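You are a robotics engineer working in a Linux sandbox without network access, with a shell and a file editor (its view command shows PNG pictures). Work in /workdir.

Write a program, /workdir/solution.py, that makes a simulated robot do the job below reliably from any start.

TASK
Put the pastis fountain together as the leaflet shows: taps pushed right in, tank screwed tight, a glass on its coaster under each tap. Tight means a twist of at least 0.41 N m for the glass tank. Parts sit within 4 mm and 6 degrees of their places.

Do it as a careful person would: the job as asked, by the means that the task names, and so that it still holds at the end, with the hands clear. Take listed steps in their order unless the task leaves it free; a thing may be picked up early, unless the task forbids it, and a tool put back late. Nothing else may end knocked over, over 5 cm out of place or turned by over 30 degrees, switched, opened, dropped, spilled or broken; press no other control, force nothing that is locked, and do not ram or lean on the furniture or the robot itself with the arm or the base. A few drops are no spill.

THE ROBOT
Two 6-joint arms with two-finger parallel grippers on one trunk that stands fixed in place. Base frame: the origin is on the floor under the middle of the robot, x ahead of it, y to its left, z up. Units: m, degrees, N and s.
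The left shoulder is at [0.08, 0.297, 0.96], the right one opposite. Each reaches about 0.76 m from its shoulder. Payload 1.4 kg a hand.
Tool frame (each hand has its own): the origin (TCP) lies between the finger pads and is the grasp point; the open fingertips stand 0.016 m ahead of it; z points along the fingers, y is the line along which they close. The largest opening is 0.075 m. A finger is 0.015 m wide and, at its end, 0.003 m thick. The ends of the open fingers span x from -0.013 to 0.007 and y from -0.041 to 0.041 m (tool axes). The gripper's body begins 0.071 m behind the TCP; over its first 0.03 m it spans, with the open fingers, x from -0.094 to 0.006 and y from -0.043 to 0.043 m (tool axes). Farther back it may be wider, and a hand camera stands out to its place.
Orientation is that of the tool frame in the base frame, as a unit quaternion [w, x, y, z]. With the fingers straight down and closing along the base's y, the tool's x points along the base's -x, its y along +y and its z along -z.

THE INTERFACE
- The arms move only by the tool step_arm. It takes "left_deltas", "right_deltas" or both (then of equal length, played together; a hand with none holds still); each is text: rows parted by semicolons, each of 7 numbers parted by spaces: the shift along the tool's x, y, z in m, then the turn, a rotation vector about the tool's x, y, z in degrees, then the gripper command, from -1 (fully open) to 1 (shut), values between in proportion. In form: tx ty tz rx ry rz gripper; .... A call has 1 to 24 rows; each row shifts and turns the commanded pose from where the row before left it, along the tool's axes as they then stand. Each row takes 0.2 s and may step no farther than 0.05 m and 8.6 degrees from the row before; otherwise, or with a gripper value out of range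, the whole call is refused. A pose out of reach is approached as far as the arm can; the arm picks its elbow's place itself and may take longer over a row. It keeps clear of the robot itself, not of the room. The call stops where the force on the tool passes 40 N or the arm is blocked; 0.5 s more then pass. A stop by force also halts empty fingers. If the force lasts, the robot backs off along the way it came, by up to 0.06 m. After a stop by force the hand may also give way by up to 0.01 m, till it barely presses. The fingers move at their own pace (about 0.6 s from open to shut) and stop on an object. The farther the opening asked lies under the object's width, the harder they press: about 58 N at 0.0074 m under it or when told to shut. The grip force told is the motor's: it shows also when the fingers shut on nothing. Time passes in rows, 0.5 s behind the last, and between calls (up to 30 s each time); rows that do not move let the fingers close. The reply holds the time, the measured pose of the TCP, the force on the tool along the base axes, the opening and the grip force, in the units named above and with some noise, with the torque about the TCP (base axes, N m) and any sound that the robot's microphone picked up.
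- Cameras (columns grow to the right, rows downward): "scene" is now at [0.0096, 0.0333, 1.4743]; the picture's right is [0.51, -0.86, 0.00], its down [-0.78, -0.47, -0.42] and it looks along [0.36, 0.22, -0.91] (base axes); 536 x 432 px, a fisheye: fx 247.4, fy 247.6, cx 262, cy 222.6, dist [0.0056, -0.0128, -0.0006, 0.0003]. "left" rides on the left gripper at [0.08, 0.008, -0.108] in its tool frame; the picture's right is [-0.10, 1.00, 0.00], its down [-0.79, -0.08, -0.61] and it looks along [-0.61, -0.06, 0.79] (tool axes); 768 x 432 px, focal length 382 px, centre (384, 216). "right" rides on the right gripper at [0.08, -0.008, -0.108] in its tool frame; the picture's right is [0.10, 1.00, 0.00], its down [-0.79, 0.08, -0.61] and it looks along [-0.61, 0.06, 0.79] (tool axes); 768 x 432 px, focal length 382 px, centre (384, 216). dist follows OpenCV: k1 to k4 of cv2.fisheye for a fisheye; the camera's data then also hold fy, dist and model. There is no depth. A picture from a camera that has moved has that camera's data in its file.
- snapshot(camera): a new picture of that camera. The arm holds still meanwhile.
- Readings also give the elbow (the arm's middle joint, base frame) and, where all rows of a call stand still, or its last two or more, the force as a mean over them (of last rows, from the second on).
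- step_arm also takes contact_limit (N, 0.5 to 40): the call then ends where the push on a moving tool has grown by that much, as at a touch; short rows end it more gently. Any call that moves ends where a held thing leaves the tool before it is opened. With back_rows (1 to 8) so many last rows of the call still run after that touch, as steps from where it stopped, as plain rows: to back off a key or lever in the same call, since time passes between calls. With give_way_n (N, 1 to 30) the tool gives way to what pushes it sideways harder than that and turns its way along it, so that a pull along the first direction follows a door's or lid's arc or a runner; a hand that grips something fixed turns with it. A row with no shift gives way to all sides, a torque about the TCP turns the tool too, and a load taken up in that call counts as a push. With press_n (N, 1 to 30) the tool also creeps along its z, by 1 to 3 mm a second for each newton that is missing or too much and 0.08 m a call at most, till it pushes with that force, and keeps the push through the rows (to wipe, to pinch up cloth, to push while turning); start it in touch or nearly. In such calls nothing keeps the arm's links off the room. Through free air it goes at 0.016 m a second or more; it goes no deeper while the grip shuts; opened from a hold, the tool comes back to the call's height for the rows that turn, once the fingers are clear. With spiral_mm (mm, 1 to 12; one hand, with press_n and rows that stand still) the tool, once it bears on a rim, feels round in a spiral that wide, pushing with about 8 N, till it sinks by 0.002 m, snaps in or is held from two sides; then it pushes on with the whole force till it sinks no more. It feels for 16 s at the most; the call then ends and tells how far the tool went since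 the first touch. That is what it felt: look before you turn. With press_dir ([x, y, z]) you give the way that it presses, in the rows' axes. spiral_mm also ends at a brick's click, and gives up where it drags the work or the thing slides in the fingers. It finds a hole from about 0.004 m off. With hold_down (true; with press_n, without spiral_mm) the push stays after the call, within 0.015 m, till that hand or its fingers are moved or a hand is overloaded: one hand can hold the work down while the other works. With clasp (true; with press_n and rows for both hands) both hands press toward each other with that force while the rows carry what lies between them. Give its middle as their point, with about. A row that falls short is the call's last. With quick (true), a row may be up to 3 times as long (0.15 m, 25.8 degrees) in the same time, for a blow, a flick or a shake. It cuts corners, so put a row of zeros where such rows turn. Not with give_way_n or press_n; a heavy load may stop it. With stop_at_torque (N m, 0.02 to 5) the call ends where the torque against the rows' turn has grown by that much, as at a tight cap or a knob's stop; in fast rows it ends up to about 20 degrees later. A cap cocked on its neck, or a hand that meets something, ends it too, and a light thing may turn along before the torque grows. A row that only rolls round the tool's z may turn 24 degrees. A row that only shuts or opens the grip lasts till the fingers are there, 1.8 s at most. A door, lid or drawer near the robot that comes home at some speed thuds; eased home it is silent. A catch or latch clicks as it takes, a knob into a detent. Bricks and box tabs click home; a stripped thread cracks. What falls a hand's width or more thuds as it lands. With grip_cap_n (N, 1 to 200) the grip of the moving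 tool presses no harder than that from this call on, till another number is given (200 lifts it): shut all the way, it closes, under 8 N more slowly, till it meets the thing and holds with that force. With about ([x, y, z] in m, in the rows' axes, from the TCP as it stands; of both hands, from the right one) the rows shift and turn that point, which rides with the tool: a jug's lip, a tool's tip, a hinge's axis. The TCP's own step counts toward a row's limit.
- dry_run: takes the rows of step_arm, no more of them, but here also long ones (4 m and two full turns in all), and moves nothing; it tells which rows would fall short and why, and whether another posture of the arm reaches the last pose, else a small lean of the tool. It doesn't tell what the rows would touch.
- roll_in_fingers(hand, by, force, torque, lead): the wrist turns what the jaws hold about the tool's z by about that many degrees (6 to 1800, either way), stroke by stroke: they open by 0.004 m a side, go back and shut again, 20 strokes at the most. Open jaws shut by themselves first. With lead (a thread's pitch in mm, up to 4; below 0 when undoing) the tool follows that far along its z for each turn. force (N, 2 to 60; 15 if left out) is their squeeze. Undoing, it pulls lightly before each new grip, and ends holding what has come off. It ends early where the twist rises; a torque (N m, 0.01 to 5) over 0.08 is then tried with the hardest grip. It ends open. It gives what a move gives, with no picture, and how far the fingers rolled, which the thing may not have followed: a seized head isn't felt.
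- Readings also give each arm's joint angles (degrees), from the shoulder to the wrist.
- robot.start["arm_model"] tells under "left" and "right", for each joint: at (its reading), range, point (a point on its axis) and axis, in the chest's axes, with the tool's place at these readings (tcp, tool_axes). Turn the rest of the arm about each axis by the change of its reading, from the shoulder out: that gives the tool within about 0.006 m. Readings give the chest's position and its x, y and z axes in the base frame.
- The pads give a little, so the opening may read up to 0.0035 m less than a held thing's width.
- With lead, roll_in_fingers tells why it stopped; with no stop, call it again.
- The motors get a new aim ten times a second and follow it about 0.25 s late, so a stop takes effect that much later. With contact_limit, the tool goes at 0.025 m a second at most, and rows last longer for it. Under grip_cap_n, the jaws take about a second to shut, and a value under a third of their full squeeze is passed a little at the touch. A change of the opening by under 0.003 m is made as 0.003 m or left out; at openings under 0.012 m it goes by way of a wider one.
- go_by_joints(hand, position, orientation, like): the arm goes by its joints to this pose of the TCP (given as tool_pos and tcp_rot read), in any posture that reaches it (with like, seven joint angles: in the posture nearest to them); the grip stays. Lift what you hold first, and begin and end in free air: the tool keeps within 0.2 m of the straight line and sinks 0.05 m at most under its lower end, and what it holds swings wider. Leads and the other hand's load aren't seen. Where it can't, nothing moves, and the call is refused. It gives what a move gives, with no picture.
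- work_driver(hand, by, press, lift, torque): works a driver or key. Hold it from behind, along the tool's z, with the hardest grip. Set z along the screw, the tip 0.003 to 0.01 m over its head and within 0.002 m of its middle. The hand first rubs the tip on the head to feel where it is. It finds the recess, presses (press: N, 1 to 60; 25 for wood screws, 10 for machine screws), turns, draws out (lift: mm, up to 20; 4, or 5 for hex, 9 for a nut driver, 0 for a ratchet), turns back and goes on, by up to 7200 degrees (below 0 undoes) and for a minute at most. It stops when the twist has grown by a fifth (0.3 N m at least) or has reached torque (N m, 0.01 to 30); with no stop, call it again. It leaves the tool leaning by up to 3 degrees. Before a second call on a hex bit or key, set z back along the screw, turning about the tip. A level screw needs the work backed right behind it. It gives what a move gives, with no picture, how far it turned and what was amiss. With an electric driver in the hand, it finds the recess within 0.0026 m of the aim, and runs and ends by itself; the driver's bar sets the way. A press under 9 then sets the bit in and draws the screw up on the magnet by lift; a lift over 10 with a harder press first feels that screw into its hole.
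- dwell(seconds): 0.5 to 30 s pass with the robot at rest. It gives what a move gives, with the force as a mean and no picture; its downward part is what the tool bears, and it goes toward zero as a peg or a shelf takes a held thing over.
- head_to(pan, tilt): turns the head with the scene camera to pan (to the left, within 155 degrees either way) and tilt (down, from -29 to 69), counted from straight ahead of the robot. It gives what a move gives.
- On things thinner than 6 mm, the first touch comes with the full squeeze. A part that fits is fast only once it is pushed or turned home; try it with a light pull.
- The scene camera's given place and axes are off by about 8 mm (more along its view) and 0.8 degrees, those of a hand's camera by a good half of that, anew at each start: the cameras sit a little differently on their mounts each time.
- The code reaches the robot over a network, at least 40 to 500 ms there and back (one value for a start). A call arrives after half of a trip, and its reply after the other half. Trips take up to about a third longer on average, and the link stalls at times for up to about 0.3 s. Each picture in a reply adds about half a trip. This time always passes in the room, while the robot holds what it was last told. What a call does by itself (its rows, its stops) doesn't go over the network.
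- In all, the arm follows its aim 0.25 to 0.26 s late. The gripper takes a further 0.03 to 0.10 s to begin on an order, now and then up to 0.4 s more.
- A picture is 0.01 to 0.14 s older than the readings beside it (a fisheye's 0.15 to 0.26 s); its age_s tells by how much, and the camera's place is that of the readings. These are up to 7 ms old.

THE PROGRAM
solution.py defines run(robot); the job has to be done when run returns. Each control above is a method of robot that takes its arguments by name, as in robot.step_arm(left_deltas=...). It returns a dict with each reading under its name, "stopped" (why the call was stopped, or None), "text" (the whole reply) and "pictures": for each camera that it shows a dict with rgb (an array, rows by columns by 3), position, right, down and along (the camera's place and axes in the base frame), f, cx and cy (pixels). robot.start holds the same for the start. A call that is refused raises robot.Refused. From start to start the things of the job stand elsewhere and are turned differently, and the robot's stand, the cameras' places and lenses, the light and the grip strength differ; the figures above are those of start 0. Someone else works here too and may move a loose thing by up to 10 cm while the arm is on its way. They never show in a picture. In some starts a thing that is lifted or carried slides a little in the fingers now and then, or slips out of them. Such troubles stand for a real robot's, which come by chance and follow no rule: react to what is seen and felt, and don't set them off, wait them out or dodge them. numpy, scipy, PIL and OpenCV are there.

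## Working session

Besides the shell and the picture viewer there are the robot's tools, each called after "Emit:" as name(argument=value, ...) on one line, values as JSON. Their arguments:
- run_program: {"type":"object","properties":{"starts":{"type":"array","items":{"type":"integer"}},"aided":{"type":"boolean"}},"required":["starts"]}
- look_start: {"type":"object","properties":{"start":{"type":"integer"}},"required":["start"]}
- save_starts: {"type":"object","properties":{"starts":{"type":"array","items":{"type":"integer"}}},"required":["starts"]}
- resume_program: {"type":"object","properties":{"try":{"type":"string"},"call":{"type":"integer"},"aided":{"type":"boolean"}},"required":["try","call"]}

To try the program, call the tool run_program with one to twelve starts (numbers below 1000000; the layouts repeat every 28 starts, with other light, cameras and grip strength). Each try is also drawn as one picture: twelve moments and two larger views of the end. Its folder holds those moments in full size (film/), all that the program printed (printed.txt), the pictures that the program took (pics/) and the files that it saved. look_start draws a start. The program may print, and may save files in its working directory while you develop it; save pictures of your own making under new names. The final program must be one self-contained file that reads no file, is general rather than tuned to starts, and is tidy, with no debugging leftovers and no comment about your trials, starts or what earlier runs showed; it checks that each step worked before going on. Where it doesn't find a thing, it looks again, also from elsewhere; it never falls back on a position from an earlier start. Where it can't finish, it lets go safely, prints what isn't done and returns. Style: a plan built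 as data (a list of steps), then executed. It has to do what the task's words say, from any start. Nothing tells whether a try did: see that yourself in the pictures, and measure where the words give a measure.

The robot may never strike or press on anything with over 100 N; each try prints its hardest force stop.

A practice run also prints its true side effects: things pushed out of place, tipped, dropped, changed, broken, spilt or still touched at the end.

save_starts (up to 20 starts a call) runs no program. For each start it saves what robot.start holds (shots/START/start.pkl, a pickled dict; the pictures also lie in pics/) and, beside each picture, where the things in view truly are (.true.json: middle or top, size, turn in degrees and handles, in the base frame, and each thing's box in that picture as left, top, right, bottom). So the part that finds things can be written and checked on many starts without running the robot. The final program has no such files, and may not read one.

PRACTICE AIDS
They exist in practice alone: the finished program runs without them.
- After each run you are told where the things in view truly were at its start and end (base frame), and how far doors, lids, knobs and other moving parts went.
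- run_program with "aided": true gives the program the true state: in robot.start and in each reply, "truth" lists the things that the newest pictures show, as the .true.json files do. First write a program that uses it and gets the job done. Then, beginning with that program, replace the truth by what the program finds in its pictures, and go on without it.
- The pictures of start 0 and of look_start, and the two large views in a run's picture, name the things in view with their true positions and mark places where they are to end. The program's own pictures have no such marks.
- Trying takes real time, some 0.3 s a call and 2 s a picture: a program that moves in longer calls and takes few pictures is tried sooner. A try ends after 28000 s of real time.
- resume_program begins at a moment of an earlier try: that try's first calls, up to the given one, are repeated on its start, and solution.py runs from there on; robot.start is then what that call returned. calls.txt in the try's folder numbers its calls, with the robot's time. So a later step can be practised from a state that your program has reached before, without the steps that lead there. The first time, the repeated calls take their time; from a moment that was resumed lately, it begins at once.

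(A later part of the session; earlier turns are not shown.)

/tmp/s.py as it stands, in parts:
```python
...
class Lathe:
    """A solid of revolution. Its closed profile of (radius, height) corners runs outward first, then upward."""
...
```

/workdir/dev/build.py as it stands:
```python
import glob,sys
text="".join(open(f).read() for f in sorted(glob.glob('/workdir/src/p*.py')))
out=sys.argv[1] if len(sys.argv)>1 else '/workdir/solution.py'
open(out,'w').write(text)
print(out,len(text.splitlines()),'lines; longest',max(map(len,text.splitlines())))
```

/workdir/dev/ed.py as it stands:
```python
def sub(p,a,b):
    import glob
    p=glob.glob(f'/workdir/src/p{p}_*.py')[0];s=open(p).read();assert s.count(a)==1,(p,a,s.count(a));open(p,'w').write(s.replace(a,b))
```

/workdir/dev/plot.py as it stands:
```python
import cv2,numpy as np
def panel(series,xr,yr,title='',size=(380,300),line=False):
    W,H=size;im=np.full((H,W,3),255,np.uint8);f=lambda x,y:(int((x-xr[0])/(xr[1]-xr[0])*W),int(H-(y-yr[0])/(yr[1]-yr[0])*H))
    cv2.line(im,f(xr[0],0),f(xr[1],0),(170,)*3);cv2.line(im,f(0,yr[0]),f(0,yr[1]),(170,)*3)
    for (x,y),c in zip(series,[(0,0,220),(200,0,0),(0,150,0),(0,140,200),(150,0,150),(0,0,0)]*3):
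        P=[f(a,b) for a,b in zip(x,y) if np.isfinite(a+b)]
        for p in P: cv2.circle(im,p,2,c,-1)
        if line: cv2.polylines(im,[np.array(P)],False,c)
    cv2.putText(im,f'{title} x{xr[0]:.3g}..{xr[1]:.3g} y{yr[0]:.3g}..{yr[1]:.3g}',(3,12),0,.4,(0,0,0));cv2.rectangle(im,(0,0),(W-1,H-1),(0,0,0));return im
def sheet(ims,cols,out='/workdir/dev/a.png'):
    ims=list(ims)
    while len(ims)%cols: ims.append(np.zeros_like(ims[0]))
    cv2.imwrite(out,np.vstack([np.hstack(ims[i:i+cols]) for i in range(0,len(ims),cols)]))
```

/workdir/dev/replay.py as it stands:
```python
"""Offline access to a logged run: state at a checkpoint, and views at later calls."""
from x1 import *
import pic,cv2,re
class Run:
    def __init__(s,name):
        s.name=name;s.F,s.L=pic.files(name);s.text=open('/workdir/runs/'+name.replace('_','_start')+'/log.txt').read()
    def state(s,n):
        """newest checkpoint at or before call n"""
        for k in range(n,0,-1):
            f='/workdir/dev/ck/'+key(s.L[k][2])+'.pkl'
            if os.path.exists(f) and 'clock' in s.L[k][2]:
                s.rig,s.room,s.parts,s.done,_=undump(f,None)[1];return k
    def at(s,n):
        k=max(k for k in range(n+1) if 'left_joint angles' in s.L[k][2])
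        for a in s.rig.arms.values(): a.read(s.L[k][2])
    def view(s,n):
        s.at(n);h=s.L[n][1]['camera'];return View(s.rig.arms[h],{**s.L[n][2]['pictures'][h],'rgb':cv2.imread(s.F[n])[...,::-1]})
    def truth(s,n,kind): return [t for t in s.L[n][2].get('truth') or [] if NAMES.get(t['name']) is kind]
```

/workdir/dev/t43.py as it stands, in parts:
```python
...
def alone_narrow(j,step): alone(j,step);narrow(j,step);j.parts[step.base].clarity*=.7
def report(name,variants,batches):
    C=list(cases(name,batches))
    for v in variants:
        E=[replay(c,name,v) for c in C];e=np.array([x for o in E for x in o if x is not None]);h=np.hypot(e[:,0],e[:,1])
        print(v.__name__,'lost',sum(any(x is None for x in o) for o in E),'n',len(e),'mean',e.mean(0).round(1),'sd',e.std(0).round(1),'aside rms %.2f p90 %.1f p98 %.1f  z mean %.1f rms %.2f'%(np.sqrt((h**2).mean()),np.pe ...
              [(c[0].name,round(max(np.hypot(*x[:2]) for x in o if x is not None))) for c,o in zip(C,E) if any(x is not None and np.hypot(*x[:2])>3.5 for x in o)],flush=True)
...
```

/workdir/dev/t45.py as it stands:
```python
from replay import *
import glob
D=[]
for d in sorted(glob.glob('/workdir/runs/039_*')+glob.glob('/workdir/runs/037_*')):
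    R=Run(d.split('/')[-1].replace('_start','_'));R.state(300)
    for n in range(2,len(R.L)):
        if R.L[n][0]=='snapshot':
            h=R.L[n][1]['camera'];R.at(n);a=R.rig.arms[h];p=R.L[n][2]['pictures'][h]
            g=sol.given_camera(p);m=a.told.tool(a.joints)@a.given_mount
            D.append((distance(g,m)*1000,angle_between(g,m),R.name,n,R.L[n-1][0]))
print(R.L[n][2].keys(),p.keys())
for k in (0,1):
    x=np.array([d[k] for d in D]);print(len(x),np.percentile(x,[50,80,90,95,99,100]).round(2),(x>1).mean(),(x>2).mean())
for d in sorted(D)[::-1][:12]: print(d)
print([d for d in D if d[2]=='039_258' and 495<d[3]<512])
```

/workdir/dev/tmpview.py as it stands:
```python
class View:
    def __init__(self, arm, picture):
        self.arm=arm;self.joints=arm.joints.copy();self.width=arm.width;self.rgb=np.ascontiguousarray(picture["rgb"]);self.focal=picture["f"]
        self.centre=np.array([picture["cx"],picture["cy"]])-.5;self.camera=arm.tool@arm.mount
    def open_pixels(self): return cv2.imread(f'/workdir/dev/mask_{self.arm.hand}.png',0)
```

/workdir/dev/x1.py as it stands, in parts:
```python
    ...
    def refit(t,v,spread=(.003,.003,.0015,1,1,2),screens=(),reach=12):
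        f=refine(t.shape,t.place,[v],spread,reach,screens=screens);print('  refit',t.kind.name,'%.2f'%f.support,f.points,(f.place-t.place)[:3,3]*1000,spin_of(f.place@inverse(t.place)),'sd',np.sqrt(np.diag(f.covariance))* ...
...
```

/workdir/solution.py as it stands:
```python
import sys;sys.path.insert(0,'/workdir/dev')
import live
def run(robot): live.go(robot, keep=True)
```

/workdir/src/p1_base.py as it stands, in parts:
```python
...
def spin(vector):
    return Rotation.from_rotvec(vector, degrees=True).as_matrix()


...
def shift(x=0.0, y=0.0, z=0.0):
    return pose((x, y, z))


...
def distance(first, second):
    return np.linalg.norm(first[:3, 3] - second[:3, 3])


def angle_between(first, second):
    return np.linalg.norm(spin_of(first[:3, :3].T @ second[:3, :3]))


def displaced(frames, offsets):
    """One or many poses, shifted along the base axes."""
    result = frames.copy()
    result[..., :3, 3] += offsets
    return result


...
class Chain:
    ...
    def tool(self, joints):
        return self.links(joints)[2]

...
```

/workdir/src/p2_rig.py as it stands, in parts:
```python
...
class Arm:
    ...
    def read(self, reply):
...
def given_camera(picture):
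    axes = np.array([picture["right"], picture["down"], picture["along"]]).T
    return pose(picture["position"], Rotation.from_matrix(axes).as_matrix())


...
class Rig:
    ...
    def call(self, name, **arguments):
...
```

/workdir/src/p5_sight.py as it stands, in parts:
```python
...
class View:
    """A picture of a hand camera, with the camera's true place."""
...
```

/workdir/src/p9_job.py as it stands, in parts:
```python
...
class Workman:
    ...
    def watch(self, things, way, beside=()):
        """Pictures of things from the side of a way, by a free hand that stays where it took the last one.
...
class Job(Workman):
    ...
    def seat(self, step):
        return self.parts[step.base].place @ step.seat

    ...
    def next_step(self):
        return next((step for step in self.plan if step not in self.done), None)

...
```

```bash
cd /workdir/dev; sed -i 's/R.state(300)/R.state(len(R.L)-1)\n    if not hasattr(R,"rig"): continue/' t45.py; python3 t45.py
```

```text
dict_keys(['stopped', 'text', 'clock', 'left_tool_pos', 'left_tcp_rot', 'left_force', 'left_wrist_torque', 'left_gripper_width', 'left_finger_force', 'left_joint angles', 'left_elbow', 'right_tool_pos', 'right_tcp_rot', 'right_force', 'right_wrist_torque', 'right_gripper_width', 'right_finger_force', 'right_joint angles', 'right_elbow', "right joints allow a turn about the tool's z of", 'chest position', 'chest axes', 'head pan, tilt', 'truth', 'pictures']) dict_keys(['position', 'right', 'down', 'along', 'f', 'cx', 'cy', 'age_s', 'rgb'])
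3098 [ 0.64  1.01  1.19  1.41  1.84 11.39] 0.20852162685603615 0.004519044544867657
3098 [0.09 0.13 0.16 0.19 0.29 2.5 ] 0.0006455777921239509 0.00032278889606197545
(np.float64(11.385039647570608), np.float64(2.500854047853421), '039_250', 579, 'step_arm')
(np.float64(4.437333934228162), np.float64(1.2424311527259317), '039_258', 498, 'step_arm')
(np.float64(4.3736746488024085), np.float64(0.9381605505319768), '039_258', 504, 'step_arm')
(np.float64(3.6530317164085817), np.float64(0.45237106273957184), '039_250', 573, 'step_arm')
(np.float64(2.868401344580381), np.float64(0.6539411957126767), '037_237', 210, 'step_arm')
(np.float64(2.4015736275252793), np.float64(0.019293224187635412), '037_235', 520, 'step_arm')
(np.float64(2.370498781247277), np.float64(0.41844122709252957), '039_250', 203, 'step_arm')
(np.float64(2.1615079902043193), np.float64(0.2781883859196429), '039_250', 21, 'step_arm')
(np.float64(2.150393766347044), np.float64(0.13530328820432283), '039_247', 244, 'step_arm')
(np.float64(2.1359831404302976), np.float64(0.18613810175891052), '039_256', 484, 'step_arm')
(np.float64(2.032376428744234), np.float64(0.13238414583797697), '037_227', 160, 'step_arm')
(np.float64(2.015589110516534), np.float64(0.27097873442775794), '037_235', 245, 'step_arm')
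[(np.float64(0.7133910838601786), np.float64(0.15130423910333482), '039_258', 496, 'step_arm'), (np.float64(4.437333934228162), np.float64(1.2424311527259317), '039_258', 498, 'step_arm'), (np.float64(0.7280766382271071), np.float64(0.11746817270385565), '039_258', 500, 'step_arm'), (np.float64(0.6920956029538111), np.float64(0.11538420704213403), '039_258', 502, 'step_arm'), (np.float64(4.3736746488024085), np.float64(0.9381605505319768), '039_258', 504, 'step_arm'), (np.float64(0.8335056114920525), np.float64(0.10559042713407797), '039_258', 506, 'step_arm'), (np.float64(1.2219314561397532), np.float64(0.25444800248115895), '039_258', 508, 'step_arm')]
```

```bash
cd /workdir; cp -r src bak/src_g; cd dev; cat > e1.py <<'E'
from ed import sub
sub(2,'''        arm.view = View(arm, self.call("snapshot", camera=arm.hand)["pictures"][arm.hand])
        return arm.view''','''        """A view of a hand's camera, taken anew while the arm still swings."""
        for _ in range(4):
            picture = self.call("snapshot", camera=arm.hand)["pictures"][arm.hand]
            if distance(given_camera(picture), arm.told.tool(arm.joints) @ arm.given_mount) < 0.0025:
                break
            self.call("dwell", seconds=0.5)
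        arm.view = View(arm, picture)
        return arm.view''')
sub(4,'(34.8, 74), (28.4, 85), (0, 85)]','(34.8, 74), (28.7, 85), (0, 85)]')
sub(4,'Lathe([(26.2, 85), (28.4, 85), (28.4, 100), (26.2, 100)])','Lathe([(26.5, 85), (28.7, 85), (28.7, 100), (26.5, 100)])')
sub(9,'''    def refit(self, things, views, doubt=DOUBT, axes=np.eye(3), least=0.6):
        """Corrects the places of things that stand still, as one body.

        doubt is given along and about some axes, and least is the share of its usual clarity that the fit must have.
        """''','''    def refit(self, things, views, doubt=DOUBT, axes=np.eye(3), least=0.6, far=True):
        """Corrects the places of things that stand still, as one body.

        doubt is given along and about some axes, and least is the share of its usual clarity that the fit must have.
        If far, a poor fit is tried again from farther off.
        """''')
sub(9,'''        fit = next(fits)
        if fit.support < 0.7 * first.clarity and (wide := next(fits)).support > max(fit.support + 0.08, 0.7 * first.clarity):
            fit = wide
''','''        fit, fair = next(fits), 0.7 * first.clarity
        if far and fit.support < fair and (wide := next(fits)).support > max(fit.support + 0.08, fair):
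            fit = wide
''')
sub(9,'''        self.probe = np.zeros(3)  # how far aside of the seat's middle the part is offered
''','''        self.probe = np.zeros(3)  # how far aside of the seat's middle the part is offered
        self.sighted = False
''')
sub(9,'''        self.job.sight(self.step, [view], self.watcher is not self.arm)
        return shown''','''        self.job.sight(self.step, [view], self.watcher is not self.arm, not self.sighted)
        self.sighted = True
        return shown''')
sub(9,'''    def sight(self, step, views, same_distance=False):
        """Corrects the place of all that is assembled from what pictures show around a step's seat."""
        marks, before = [self.parts[own] for own in step.marks], self.seat(step)
        doubt = DOUBT * [0.05 if same_distance else 1, 1, 1, 1, 1, 1]
        bearing = np.degrees(np.arctan2(*(marks[0].middle - views[-1].eye)[1::-1]))
        self.refit(marks, views, doubt, spin(bearing * UP), 0.48)
        for own in {*self.done, step}:
            if self.parts[own] not in marks and self.parts[own].hold is None:
                self.parts[own].place = displaced(self.parts[own].place, (self.seat(step) - before)[:3, 3])
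''','''    def carry_along(self, step, offset, besides=()):
        """Shifts the places of all that is assembled, and of a step's part unless it is held."""
        for thing in {self.parts[own] for own in (*self.done, step)}:
            if thing not in besides and thing.hold is None:
                thing.place = displaced(thing.place, offset)

    def sight(self, step, views, same_distance=False, far=True):
        """Corrects the place of all that is assembled from what pictures show around a step's seat."""
        marks, before = [self.parts[own] for own in step.marks], self.seat(step)
        doubt = DOUBT * [0.05 if same_distance else 1, 1, 1, 1, 1, 1]
        bearing = np.degrees(np.arctan2(*(marks[0].middle - views[-1].eye)[1::-1]))
        self.refit(marks, views, doubt, spin(bearing * UP), 0.48, far)
        self.carry_along(step, (self.seat(step) - before)[:3, 3], marks)
''')
sub(9,'''        if thing.kind.period:
            thing.place = min(thing.place @ thing.kind.turns, key=lambda own: angle_between(own, self.seat(step)))

    def verify''','''        if step.snug:
            thing.place = self.seat(step)
        elif thing.kind.period:
            thing.place = min(thing.place @ thing.kind.turns, key=lambda own: angle_between(own, self.seat(step)))

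    def verify''')
sub(9,'''        if step is self.next_step():
            step.action(self, step)
            self.done.append(step)
''','''        if step is not self.next_step():
            return
        places = {self.parts[own]: self.parts[own].place for own in self.done}
        try:
            step.action(self, step)
        except Missing as missing:
            if missing.thing in places:  # the last sightings of it may have been false
                self.carry_along(step, (places[missing.thing] - missing.thing.place)[:3, 3])
            raise
        self.done.append(step)
''')
sub(9,'''        views = []
        for points, reach, least in''','''        views = []
        if was[2] > 0.1:
            with contextlib.suppress(Trouble):
                views = self.watch([thing], UP)
        for points, reach, least in''')
sub(9,'shift(z=0.071), depth=0.029)','shift(z=0.071), depth=0.029, snug=True)')
sub(8,'''    A screwed part ends lower by the length of its thread, and its hand has to be free to sweep some degrees.
''','''    A screwed part ends lower by the length of its thread, and its hand has to be free to sweep some degrees.
    A snug part has less play in its seat than pictures can tell.
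''')
sub(8,'slack=0.005, landmark=None, thread=0.0, sweep=0):','slack=0.005, landmark=None, thread=0.0, sweep=0, snug=False):')
sub(8,'''        self.hover = depth + thread + 0.02
''','''        self.hover, self.snug = depth + thread + 0.02, snug
''')
E
python3 e1.py; grep -n "def Logged" -A3 x1.py; grep -n "class Logged" -A32 x1.py env.py 2>/dev/null | head -60
```

```text
(no output)
```

```bash
cd /workdir/dev; cat >> t43.py <<'E'
E
python3 - <<'E'
s=open('/workdir/dev/t43.py').read()
s=s.replace("def report(","def new(j,step):\n    j.look_at=lambda step,v,first:j.sight(step,[v],False,first)\n    if step.base.snug: j.parts[step.base].place=j.seat(step.base)\ndef new_alone(j,step): new(j,step);step.marks=[step.base];j.parts[step.base].clarity*=.7\ndef report(")
open('/workdir/dev/t43.py','w').write(s)
E
(timeout 500 python3 t43.py lid new > o1.txt 2>&1 &) ; timeout 500 python3 t43.py sieve new; sleep 20; cat o1.txt
```

```text
new lost 0 n 287 mean [ 1.  -0.1  0.4] sd [1.9 0.5 0.9] aside rms 2.24 p90 2.7 p98 6.7  z mean 0.4 rms 0.89 [('029_205', 8), ('037_226', 5), ('039_256', 4), ('039_258', 9)]
new lost 0 n 307 mean [ 0.4  0.1 -0.4] sd [1.1 0.5 0.7] aside rms 1.25 p90 1.7 p98 3.1  z mean -0.4 rms 0.66 [('028_151', 6), ('032_198', 4)]
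```

```bash
cd /workdir/dev; python3 - <<'E'
from ed import sub
sub(4,'(34.8, 74), (28.7, 85), (0, 85)]','(34.8, 74), (28.8, 85), (0, 85)]')
sub(4,'Lathe([(26.5, 85), (28.7, 85), (28.7, 100), (26.5, 100)])','Lathe([(26.6, 85), (28.8, 85), (28.8, 100), (26.6, 100)])')
E
(timeout 500 python3 t43.py lid new > o1.txt 2>&1 &) ; timeout 500 python3 t43.py sieve new; sleep 25; cat o1.txt; cat ../src/p3_shapes.py ../src/p6_calib.py
```

```text
new lost 0 n 287 mean [ 0.6 -0.1  0.7] sd [1.9 0.5 0.9] aside rms 2.05 p90 2.5 p98 6.4  z mean 0.7 rms 0.94 [('029_205', 7), ('037_226', 5), ('039_256', 4), ('039_258', 7)]
new lost 0 n 307 mean [ 0.2  0.1 -0.3] sd [1.2 0.5 0.7] aside rms 1.33 p90 1.6 p98 3.5  z mean -0.3 rms 0.68 [('028_151', 11), ('032_198', 4), ('039_250', 4)]


# ---------------------------------------------------------------- solids, given in millimetres

SPACING = 0.0016  # between the points of an outline
CREASE = np.cos(np.radians(33))


def along_lines(starts, ends):
    """Evenly spaced points on straight lines, with their directions and the line that each lies on."""
    counts = np.maximum(np.round(np.linalg.norm(ends - starts, axis=1) / SPACING).astype(int), 1)
    line = np.repeat(np.arange(len(counts)), counts)
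    share = (np.arange(len(line)) - (np.cumsum(counts) - counts)[line] + 0.5) / counts[line]
    return starts[line] + share[:, None] * (ends - starts)[line], unit(ends - starts)[line], line


class Lathe:
    """A solid of revolution. Its closed profile of (radius, height) corners runs outward first, then upward."""

    def __init__(self, profile, frame=np.eye(4), clear=False):
        self.frame, self.clear = frame, clear
        self.corners = np.array(profile, float) / 1000
        self.sides = np.roll(self.corners, -1, 0) - self.corners
        self.normals = unit(self.sides[:, ::-1] * [1, -1])
        hull = ConvexHull(np.vstack([self.corners, self.corners * [-1, 1]]))
        self.walls = np.vstack([hull.equations, [1, 0, -self.corners[:, 0].max()]])
        counts = np.round(2 * np.pi * self.corners[:, 0] / SPACING).astype(int)
        self.ring = np.repeat(np.arange(len(counts)), counts)
        angles = np.concatenate([np.linspace(0, 2 * np.pi, count, endpoint=False) for count in counts])
        self.outward = np.c_[np.cos(angles), np.sin(angles), 0 * angles]

    @staticmethod
    def swept(flat, outward):
        return flat[:, :1] * outward + flat[:, 1:] * UP

    def outline(self, eye):
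        """Points, directions and outward normals of the rims and silhouettes that face an eye."""
        points = self.swept(self.corners[self.ring], self.outward)
        before, after = (self.swept(self.normals[self.ring - back], self.outward) for back in (1, 0))
        facing = [((eye - points) * normal).sum(1) > 0 for normal in (before, after)]
        sharp = (before * after).sum(1) < CREASE
        shown = (facing[0] != facing[1]) | (sharp & (facing[0] | self.clear))
        found = [(points[shown], np.cross(UP, self.outward[shown]), unit(before + after)[shown])]
        with np.errstate(divide="ignore", invalid="ignore"):
            cosine = (self.corners[:, 0] - self.normals[:, 1] / self.normals[:, 0] * (eye[2] - self.corners[:, 1]))
            cosine /= np.hypot(*eye[:2])
        for sign in (1, -1):
            own = np.flatnonzero((abs(cosine) < 1) & (self.corners[:, 0] + self.sides[:, 0] / 2 > 0))
            angles = np.arctan2(eye[1], eye[0]) + sign * np.arccos(cosine[own])
            outward = np.c_[np.cos(angles), np.sin(angles), 0 * angles]
            points, directions, line = along_lines(self.swept(self.corners[own], outward),
                                                   self.swept((self.corners + self.sides)[own], outward))
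            found.append((points, directions, self.swept(self.normals[own], outward)[line]))
        return [np.vstack(column) for column in zip(*found)]

    def hides(self, points, eye):
        """Whether the solid lies between each point and the eye."""
        ray = eye - points
        (radius, height), (out, up) = self.corners.T[..., None], self.sides.T[..., None]
        up = np.where(abs(up) < 1e-6, 1e-6, up)
        start, growth = radius + out / up * (points[:, 2] - height), out / up * ray[:, 2]
        a = (ray[:, :2] ** 2).sum(1) - growth ** 2
        b = (ray[:, :2] * points[:, :2]).sum(1) - start * growth
        square = b ** 2 - a * ((points[:, :2] ** 2).sum(1) - start ** 2)
        share = (-b + np.array([-1, 1])[:, None, None] * np.sqrt(np.maximum(square, 0))) / a
        level = (points[:, 2] + share * ray[:, 2] - height) / up
        return ((square > 0) & (share > 0) & (share < 1) & (level > 0) & (level < 1)).any((0, 1))

    def gap(self, points):
        """About how far points lie outside the solid, its hollows filled."""
        flat = np.stack([np.hypot(points[..., 0], points[..., 1]), points[..., 2]], -1)
        return (flat @ self.walls[:, :2].T + self.walls[:, 2]).max(-1)


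class Hull:
    """A convex solid, from its corners."""

    def __init__(self, corners, frame=np.eye(4), clear=False):
        self.frame, self.clear = frame, clear
        self.corners = np.array(corners, float) / 1000
        hull = ConvexHull(self.corners)
        self.walls = np.unique(hull.equations.round(7), axis=0)
        face, corner = np.nonzero(hull.neighbors > np.arange(len(hull.simplices))[:, None])
        normals = np.stack([hull.equations[face, :3], hull.equations[hull.neighbors[face, corner], :3]], 1)
        ends = np.stack([hull.simplices[face, corner - 1], hull.simplices[face, corner - 2]], 1)
        bent = normals.prod(1).sum(1) < 0.99999
        self.points, self.directions, line = along_lines(*self.corners[ends[bent].T])
        self.normals = normals[bent][line]

    def outline(self, eye):
        facing = ((eye - self.points)[:, None] * self.normals).sum(2) > 0
        shown = (facing[:, 0] != facing[:, 1]) | (facing[:, 0] & (self.normals.prod(1).sum(1) < CREASE))
        return self.points[shown], self.directions[shown], unit(self.normals[shown].sum(1))

    def hides(self, points, eye):
        near, far = (place @ self.walls[:, :3].T + self.walls[:, 3] for place in (points, eye))
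        share = near / np.where(near == far, 1e-12, near - far)
        return np.where(near >= far, share, 0).max(1, initial=0) < np.where(near < far, share, 1).min(1, initial=1)

    def gap(self, points):
        return (points @ self.walls[:, :3].T + self.walls[:, 3]).max(-1)


def rod(radius, low, high, frame=np.eye(4)):
    return Lathe([(0, low), (radius, low), (radius, high), (0, high)], frame)


def box(xs, ys, zs, frame=np.eye(4)):
    return Hull(list(itertools.product(xs, ys, zs)), frame)


def outline(solids, eye):
    """Points and directions of the edges of solids that an eye sees."""
    found = []
    for solid in solids:
        points, directions, normals = solid.outline(carry(inverse(solid.frame), eye))
        found.append((carry(solid.frame, points), directions @ solid.frame[:3, :3].T, normals @ solid.frame[:3, :3].T))
    points, directions, normals = (np.vstack(column) for column in zip(*found))
    shown = ~hidden(solids, points + 0.0003 * normals, eye)
    return points[shown], directions[shown]


def hidden(solids, points, eye):
    result = np.zeros(len(points), bool)
    for solid in solids:
        if not solid.clear:
            back = inverse(solid.frame)
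            result |= solid.hides(carry(back, points), carry(back, eye))
    return result


def gap(solids, points):
    return np.min([solid.gap(carry(inverse(solid.frame), points)) for solid in solids], 0)


def moved(solids, frame):
    copies = [copy.copy(solid) for solid in solids]
    for solid in copies:
        solid.frame = frame @ solid.frame
    return copies


# ---------------------------------------------------------------- calibration of joints and cameras from pictures

def fit_mount(views):
    """The error of a camera's given mount, from the open fingers' outline, with its information matrix."""
    view = copy.copy(views[0])
    view.rgb, view.camera = np.mean([own.rgb for own in views], 0), view.arm.given_mount
    fingers, spread = finger_solids(view.width), [0.004, 0.004, 0.007, 0.45, 0.45, 0.45]
    fit = max((refine(fingers, view.camera @ shift(z=depth) @ inverse(view.camera), [view], spread, 24, view.camera, bare=True)
               for depth in (-0.008, 0, 0.008)), key=lambda own: own.support)
    error = inverse(view.camera) @ inverse(fit.place) @ view.camera
    covariance = 4 * fit.covariance + np.diag([0.0003, 0.0003, 0.0004, 0.05, 0.05, 0.05]) ** 2
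    if fit.support < 0.25:
        return np.zeros(6), np.diag(np.power(spread, -2.0))
    return np.r_[error[:3, 3], spin_of(error)], np.linalg.inv(covariance)


def match_features(views):
    """Tracks of SIFT features, as arrays: view, track and picture point (in focal lengths) of each sighting."""
    sift = cv2.SIFT_create(1500, contrastThreshold=0.015, enable_precise_upscale=True)
    spots, looks = [], []
    for view in views:
        free = cv2.erode(view.open_pixels(), np.ones((15, 15)))
        keys, descriptors = sift.detectAndCompute(cv2.cvtColor(view.rgb, cv2.COLOR_RGB2GRAY), free)
        spots.append((np.array([key.pt for key in keys]).reshape(-1, 2) - view.centre) / view.focal)
        looks.append(np.sqrt(descriptors / descriptors.sum(1, keepdims=True)) if keys else np.zeros((0, 128)))
    first = np.cumsum([0] + [len(own) for own in spots])
    pairs = []
    for a, b in itertools.combinations(range(len(views)), 2):
        if views[a].camera[:3, 2] @ views[b].camera[:3, 2] < 0.5 or min(len(spots[a]), len(spots[b])) < 15:
            continue
        gaps = np.sqrt(np.maximum(2 - 2 * looks[a] @ looks[b].T, 0))
        best, (nearest, second) = gaps.argmin(1), np.partition(gaps, 1, axis=1)[:, :2].T
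        kept = np.flatnonzero((nearest < 0.75 * second) & (gaps.argmin(0)[best] == np.arange(len(best))))
        rays = [unit(np.insert(spots[k][own], 2, 1, axis=1) @ views[k].camera[:3, :3].T)
                for k, own in ((a, kept), (b, best[kept]))]
        plane = unit(np.cross(views[a].camera[:3, 3] - views[b].camera[:3, 3], rays[0]))
        kept = kept[abs((plane * rays[1]).sum(1)) < 0.25]
        if len(kept) >= 15:
            agree = cv2.findEssentialMat(spots[a][kept], spots[b][best[kept]], np.eye(3), cv2.RANSAC, 0.999, 0.003)[1]
            if agree is not None and agree.sum() >= 12:
                kept = kept[agree.ravel() > 0]
                pairs.append(np.array([first[a] + kept, first[b] + best[kept]]))
    if len(pairs) < len(views):
        raise Trouble("the pictures have too little in common to calibrate the arms")
    pairs = np.hstack(pairs)
    links = sparse.coo_matrix((np.ones(pairs.shape[1]), pairs), shape=(first[-1],) * 2)
    track = sparse.csgraph.connected_components(links, directed=False)[1]
    seen_in = np.repeat(np.arange(len(views)), np.diff(first))
    sightings = np.bincount(track)
    different = np.bincount(np.unique(track * len(views) + seen_in) // len(views))
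    kept = ((sightings >= 3) & (sightings == different))[track]
    return seen_in[kept], np.unique(track[kept], return_inverse=True)[1], np.vstack(spots)[kept]


def place_features(cameras, track, spots):
    """A first place for each tracked feature: the depth at which its rays agree best."""
    rays = unit(np.einsum("nij,nj->ni", cameras[:, :3, :3], np.insert(spots, 2, 1, axis=1)))
    gather = sparse.csr_matrix((1 / np.bincount(track)[track], (track, np.arange(len(track)))))
    places = np.array([gather @ (cameras[:, :3, 3] + depth * rays) for depth in np.geomspace(0.2, 5, 14)])
    agreement = [gather @ (unit(own[track] - cameras[:, :3, 3]) * rays).sum(1) for own in places]
    return places[np.argmax(agreement, 0), np.arange(places.shape[1])]


def calibrate(views, mounts):
    """Finds each arm's joint offsets, shift and camera mount by bundle adjustment; returns the features' places.

    mounts gives, by hand, the mount's error as the fingers' outline tells it, with its information matrix.
    Unknowns: six offsets, six mount errors and three shifts for each arm, then six joint plays for each view.
    """
    seen_in, track, spots = match_features(views)
    count, rows = len(views), np.repeat(np.arange(2 * len(track)), 9)
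    expected = np.zeros(30 + 6 * count)
    prior = np.diag(np.r_[np.tile([2.0, 1.5, 1.5, 3, 3, 4] + [1] * 9, 2), np.full(6 * count, 0.14)] ** -2)
    for first, hand in zip((0, 15), HANDS):
        mount = slice(first + 6, first + 12)
        expected[mount], prior[mount, mount] = mounts[hand]
        slope = np.mean([view.arm.told.jacobian(view.joints)[:3] for view in views if view.arm.hand == hand], 0)
        tool_error = np.c_[slope * np.radians(1), np.zeros((3, 6)), np.eye(3)] / 0.003
        prior[first:first + 15, first:first + 15] += tool_error.T @ tool_error
    values = expected.copy()

    def cameras_and_slopes():
        cameras, slopes = [], np.zeros((6 * count, len(values)))
        for index, view in enumerate(views):
            arm, first = view.arm, 15 * HANDS.index(view.arm.hand)
            play = slice(30 + 6 * index, 36 + 6 * index)
            arm.chain.offsets = values[first:first + 6].copy()
            arm.chain.base = arm.told.base + values[first + 12:first + 15]
            arm.mount = arm.given_mount @ nudge(values[first + 6:first + 12])
            joints = view.joints + values[play]
            camera = arm.chain.tool(joints) @ arm.mount
            own = slopes[6 * index:6 * index + 6]
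            own[:, first:first + 6] = own[:, play] = arm.chain.jacobian(joints, camera[:3, 3]) * np.radians(1)
            own[:, first + 6:first + 12] = np.kron(np.diag([1, np.radians(1)]), camera[:3, :3])
            own[:3, first + 12:first + 15] = np.eye(3)
            cameras.append(camera)
        return np.array(cameras), slopes

    places = place_features(cameras_and_slopes()[0][seen_in], track, spots)
    columns = np.c_[6 * seen_in[:, None] + np.arange(6), 6 * count + 3 * track[:, None] + np.arange(3)]
    for reach in np.r_[np.geomspace(30, 0.8, 24), [0.8] * 6]:
        cameras, slopes = cameras_and_slopes()
        rotations, levers = cameras[seen_in, :3, :3], places[track] - cameras[seen_in, :3, 3]
        local = np.einsum("nji,nj->ni", rotations, levers)
        depth = np.maximum(local[:, 2:], 0.03)
        misses = (local[:, :2] / depth - spots) * views[0].focal
        weights = 1 / np.sqrt(1 + (misses ** 2).sum(1) / reach ** 2) / max(0.5, reach / 3)
        by_place = np.concatenate([np.broadcast_to(np.eye(2), (len(track), 2, 2)), -(local[:, :2] / depth)[..., None]], 2)
        by_place = by_place @ rotations.transpose(0, 2, 1) * (views[0].focal * weights / depth[:, 0])[:, None, None]
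        blocks = np.concatenate([-by_place, np.cross(by_place, levers[:, None]), by_place], 2)
        jacobian = sparse.csr_matrix((blocks.ravel(), (rows, np.repeat(columns, 2, 0).ravel())))
        jacobian.resize(2 * len(track), 6 * count + places.size)
        by_view, by_point = jacobian[:, :6 * count], jacobian[:, 6 * count:]
        pull = (misses * weights[:, None]).ravel()
        own = (by_point.T @ by_point + 20 * sparse.eye(places.size)).tobsr((3, 3))
        own = sparse.bsr_matrix((np.linalg.inv(own.data), own.indices, own.indptr))
        mixed = by_view.T @ by_point
        normal = slopes.T @ (by_view.T @ by_view - mixed @ own @ mixed.T).toarray() @ slopes + prior
        gradient = slopes.T @ (by_view.T @ pull - mixed @ (own @ (by_point.T @ pull))) + prior @ (values - expected)
        step = -np.linalg.solve(normal, gradient)
        values += step
        places -= (own @ (by_point.T @ pull + mixed.T @ (slopes @ step))).reshape(-1, 3)
    for view, camera in zip(views, cameras_and_slopes()[0]):
        view.camera = camera
    if (np.linalg.norm(misses, axis=1) < 1.5).sum() < 15 * count:
        raise Trouble("the calibration does not fit the pictures")
    return places[np.bincount(track, np.linalg.norm(misses, axis=1)) < np.bincount(track)]


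# x, y, z, heading and lean of the left tool for the first look over the table; the right tool mirrors them
SURVEY = [(0.27, 0.42, 0.95, 5, -5), (0.34, 0.48, 0.95, 15, 0), (0.42, 0.45, 0.94, 80, 5), (0.45, 0.50, 0.94, 0, 10),
          (0.50, 0.40, 0.98, -45, 28), (0.36, 0.36, 1.0, -15, 45), (0.28, 0.33, 0.95, -15, 0), (0.44, 0.26, 0.95, 55, 8),
          (0.45, 0.20, 0.95, -80, 5), (0.58, 0.20, 0.96, -10, 40), (0.44, 0.10, 0.98, 20, 32), (0.46, 0.05, 0.95, -45, 18),
          (0.34, 0.05, 0.95, -10, 0), (0.32, 0.16, 1.02, -5, 28), (0.33, 0.24, 0.94, 0, -8)]
PARKED = (0.24, 0.50, 0.97, 45, 5)


def mirrored(hand, x, y, z, heading, lean):
    return shift(x, y * SIDE[hand], z) @ pointing(heading * SIDE[hand], lean)
```

```bash
cd /workdir; grep -n '.\{121,\}' src/*.py | sed 's/^src\///' ; python3 -m pyflakes --version; python3 dev/build.py /tmp/s.py
```

```text
p2_rig.py:55:        return self.lead_for(joints, 9.81 * kind.mass * UP, point=carry(self.chain.tool(joints) @ self.load.hold, kind.middle))
p4_parts.py:93:    Hull(squares((121, 6), (136.7, 6), (139, 4.5))), Lathe(RING, shift(-0.072)), Lathe(RING, shift(0.072))], 1.15, 0.6, 180)
p4_parts.py:94:COASTER = Kind("coaster", [rod(24, 0, 1), Lathe([(0, 0.8), (29, 0.8), (29, 14), (26, 14), (24.2, 4), (0, 4)])], 0.03, 0.75)
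p4_parts.py:115:    Lathe([(0, 11), (18, 11), (31.5, 20), (40.2, 30), (45.7, 42), (46.8, 52), (43.7, 63), (34.8, 74), (28.8, 85), (0, 85)],
p4_parts.py:126:FITTINGS = [(Kind("holder", kind.stand), place) for kind, place in STANDS] + [(Kind("stud", [rod(8, 0, 12)]), shift(-0.01, 0.31))]
p4_parts.py:157:          for width, floor, headings, penalty in ((5.6, 13, (90, -90), 0), (25.8, 14, (0, 180), 0.5)) for heading in headings],
p5_sight.py:153:    return Fit(place, hits.mean(), min(hits.mean(), 1.5 * shares.min()), len(slope), np.linalg.inv(normal[best])[:6, :6])
p6_calib.py:10:    fit = max((refine(fingers, view.camera @ shift(z=depth) @ inverse(view.camera), [view], spread, 24, view.camera, bare=True)
p6_calib.py:110:        by_place = np.concatenate([np.broadcast_to(np.eye(2), (len(track), 2, 2)), -(local[:, :2] / depth)[..., None]], 2)
p6_calib.py:134:          (0.50, 0.40, 0.98, -45, 28), (0.36, 0.36, 1.0, -15, 45), (0.28, 0.33, 0.95, -15, 0), (0.44, 0.26, 0.95, 55, 8),
p6_calib.py:135:          (0.45, 0.20, 0.95, -80, 5), (0.58, 0.20, 0.96, -10, 40), (0.44, 0.10, 0.98, 20, 32), (0.46, 0.05, 0.95, -45, 18),
p6a_search.py:12:    points, directions = outline(kind.solids + kind.stand * on_stand, kind.middle + 0.3 * unit(np.array(direction) + 0.01))
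p6a_search.py:58:        slants.append((spin(tilt * np.cross(UP, outward)), (unit(beyond) @ outward[:2] > 0.9) & (abs(beyond).max(1) < 0.05)))
p6a_search.py:158:    """The likeliest places of a kind, turned any way and not far over a floor, with its middle at one of some close points."""
p6a_search.py:173:    """Fits of a kind that leans on one of the known things or lies on it, with its middle about over one of the spots."""
p6a_search.py:175:    middles = np.vstack([np.insert(spots, 2, height, axis=1) for height in np.arange(-0.005, kind.radius + 0.025, 0.005)])
p6a_search.py:187:    held = sorted((thing for thing in things if thing.on_stand), key=lambda thing: (thing.kind is TAP, thing.place[0, 3]))
p6a_search.py:195:        return np.r_[(carry(board, own) - seen).ravel(), carry(inverse(board), np.reshape(flat, (-1, 3)))[:, 2], 0.001 * values[3:5]]
p6a_search.py:213:            spots = grid((-0.13, 0.13), (-0.2, 0.2), 0.006) if kind is FOOT else grid((-0.23, 0.19), (-0.51, 0.51), 0.005)
p7_room.py:82:            bent = ends[0] + np.outer(shares, ends[1] - ends[0]) + random.normal(size=(len(shares), 6)) * (5 + index / 30)
p7_room.py:85:        for route in sorted(routes, key=lambda own: strides(arm, own).sum() + (swing_of(arm, own, load[1]) if load else 0)):
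p7_room.py:104:    return 60 * (places[:, 2, 3].max() - places[[0, -1], 2, 3].min()) + np.degrees(np.arccos(places[:, 2, 2].min().clip(-1, 1))) / 8
p8_holds.py:48:    bulges = np.array([(0.084, 0, -0.113), (-0.084, opening / 2 + 0.014, -0.062), (-0.084, -opening / 2 - 0.014, -0.062)])
p8_holds.py:68:        gaps = room.clearance(arm, postures[:, usable].reshape(-1, 6), opening, None, skip, beside).reshape(3, -1).min(0)
p8_holds.py:104:            holds += [Hold(arm, thing, grip, tools[np.argmin(taking[:, lean]), lean]) for lean in np.flatnonzero(usable)]
p8_holds.py:148:    costs = {(thing, step): hold_costs(room, thing, step, seats[step], False, np.inf if thing.kind is TAP else 2 * MOVE_COST)
p8_holds.py:160:        costs = [sum(stopover(room, thing, step, foot @ step.on_foot)[0] for thing, step in zip(order, steps)) for order in orders]
p8_holds.py:190:    gaps = np.min([gaps_between(thing.kind, places, other) for other in [*room.things, *reserved] if other is not thing], 0)
p9_job.py:80:        close, wide = (refine(thing.shape, thing.place, [view], doubt * widen, 14 * widen, arm.tool @ thing.grip.pad, screens)
p9_job.py:96:        tools = np.array([shift(*middle) @ turn_z(SIDE[arm.hand] * -heading) @ shift(-back, 0, 0.035) @ pointing(0, lean)
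p9_job.py:97:                          for heading in range(-30, 151, 15) for back in (0.08, 0.11, 0.14, 0.18) for lean in (15, 30, 45, 60)])
p9_job.py:99:        costs = strain(arm, tools, 0, self.room, beside=beside) + 20 * np.linalg.norm(sights, axis=1) + 4 * abs(unit(sights) @ way)
p9_job.py:129:        """A picture of a point from well above it, by a free hand that points roughly along a heading; None if none can."""
p9_job.py:157:        free, open_above = (gap(solids, carry(board, np.insert(spots, 2, height + 0.005, axis=1))) > 0 for height in (0, FOOT_TOP))
p9_job.py:180:                fit = refine(found.shape, found.place, taken, [0.002] * 3 + [2] * 3, 8, pose(found.middle), self.screens(found, thing))
p9_job.py:310:        return self.job.seat(step) @ pose(step.out * (step.thread + out) + self.probe) @ self.turn @ inverse(self.thing.hold)
p9_job.py:374:        """Leaves the hand holding the part in its seat. After trouble it holds it clear, or has let go where it sticks."""
p9_job.py:451:        """The watching camera tells distance least well, so after a miss the part is offered nearer to it or farther."""
p9_job.py:624:            views = self.watch([self.parts[step.base], Thing(step.kind, seated)], UP, [arm.joints, *arm.chain.solve(sweep)])
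p9_job.py:653:        """Finds a lost thing. If it has moved, the parts on it are lost too; if it fell hard, it may have hit others."""
p9_job.py:690:            self.done = [step for step in self.done if not step.base or self.at_seat(step) and self.offset(step)[2] < 10]
/tmp/s.py 2380 lines; longest 135
python3.13: No module named pyflakes
```

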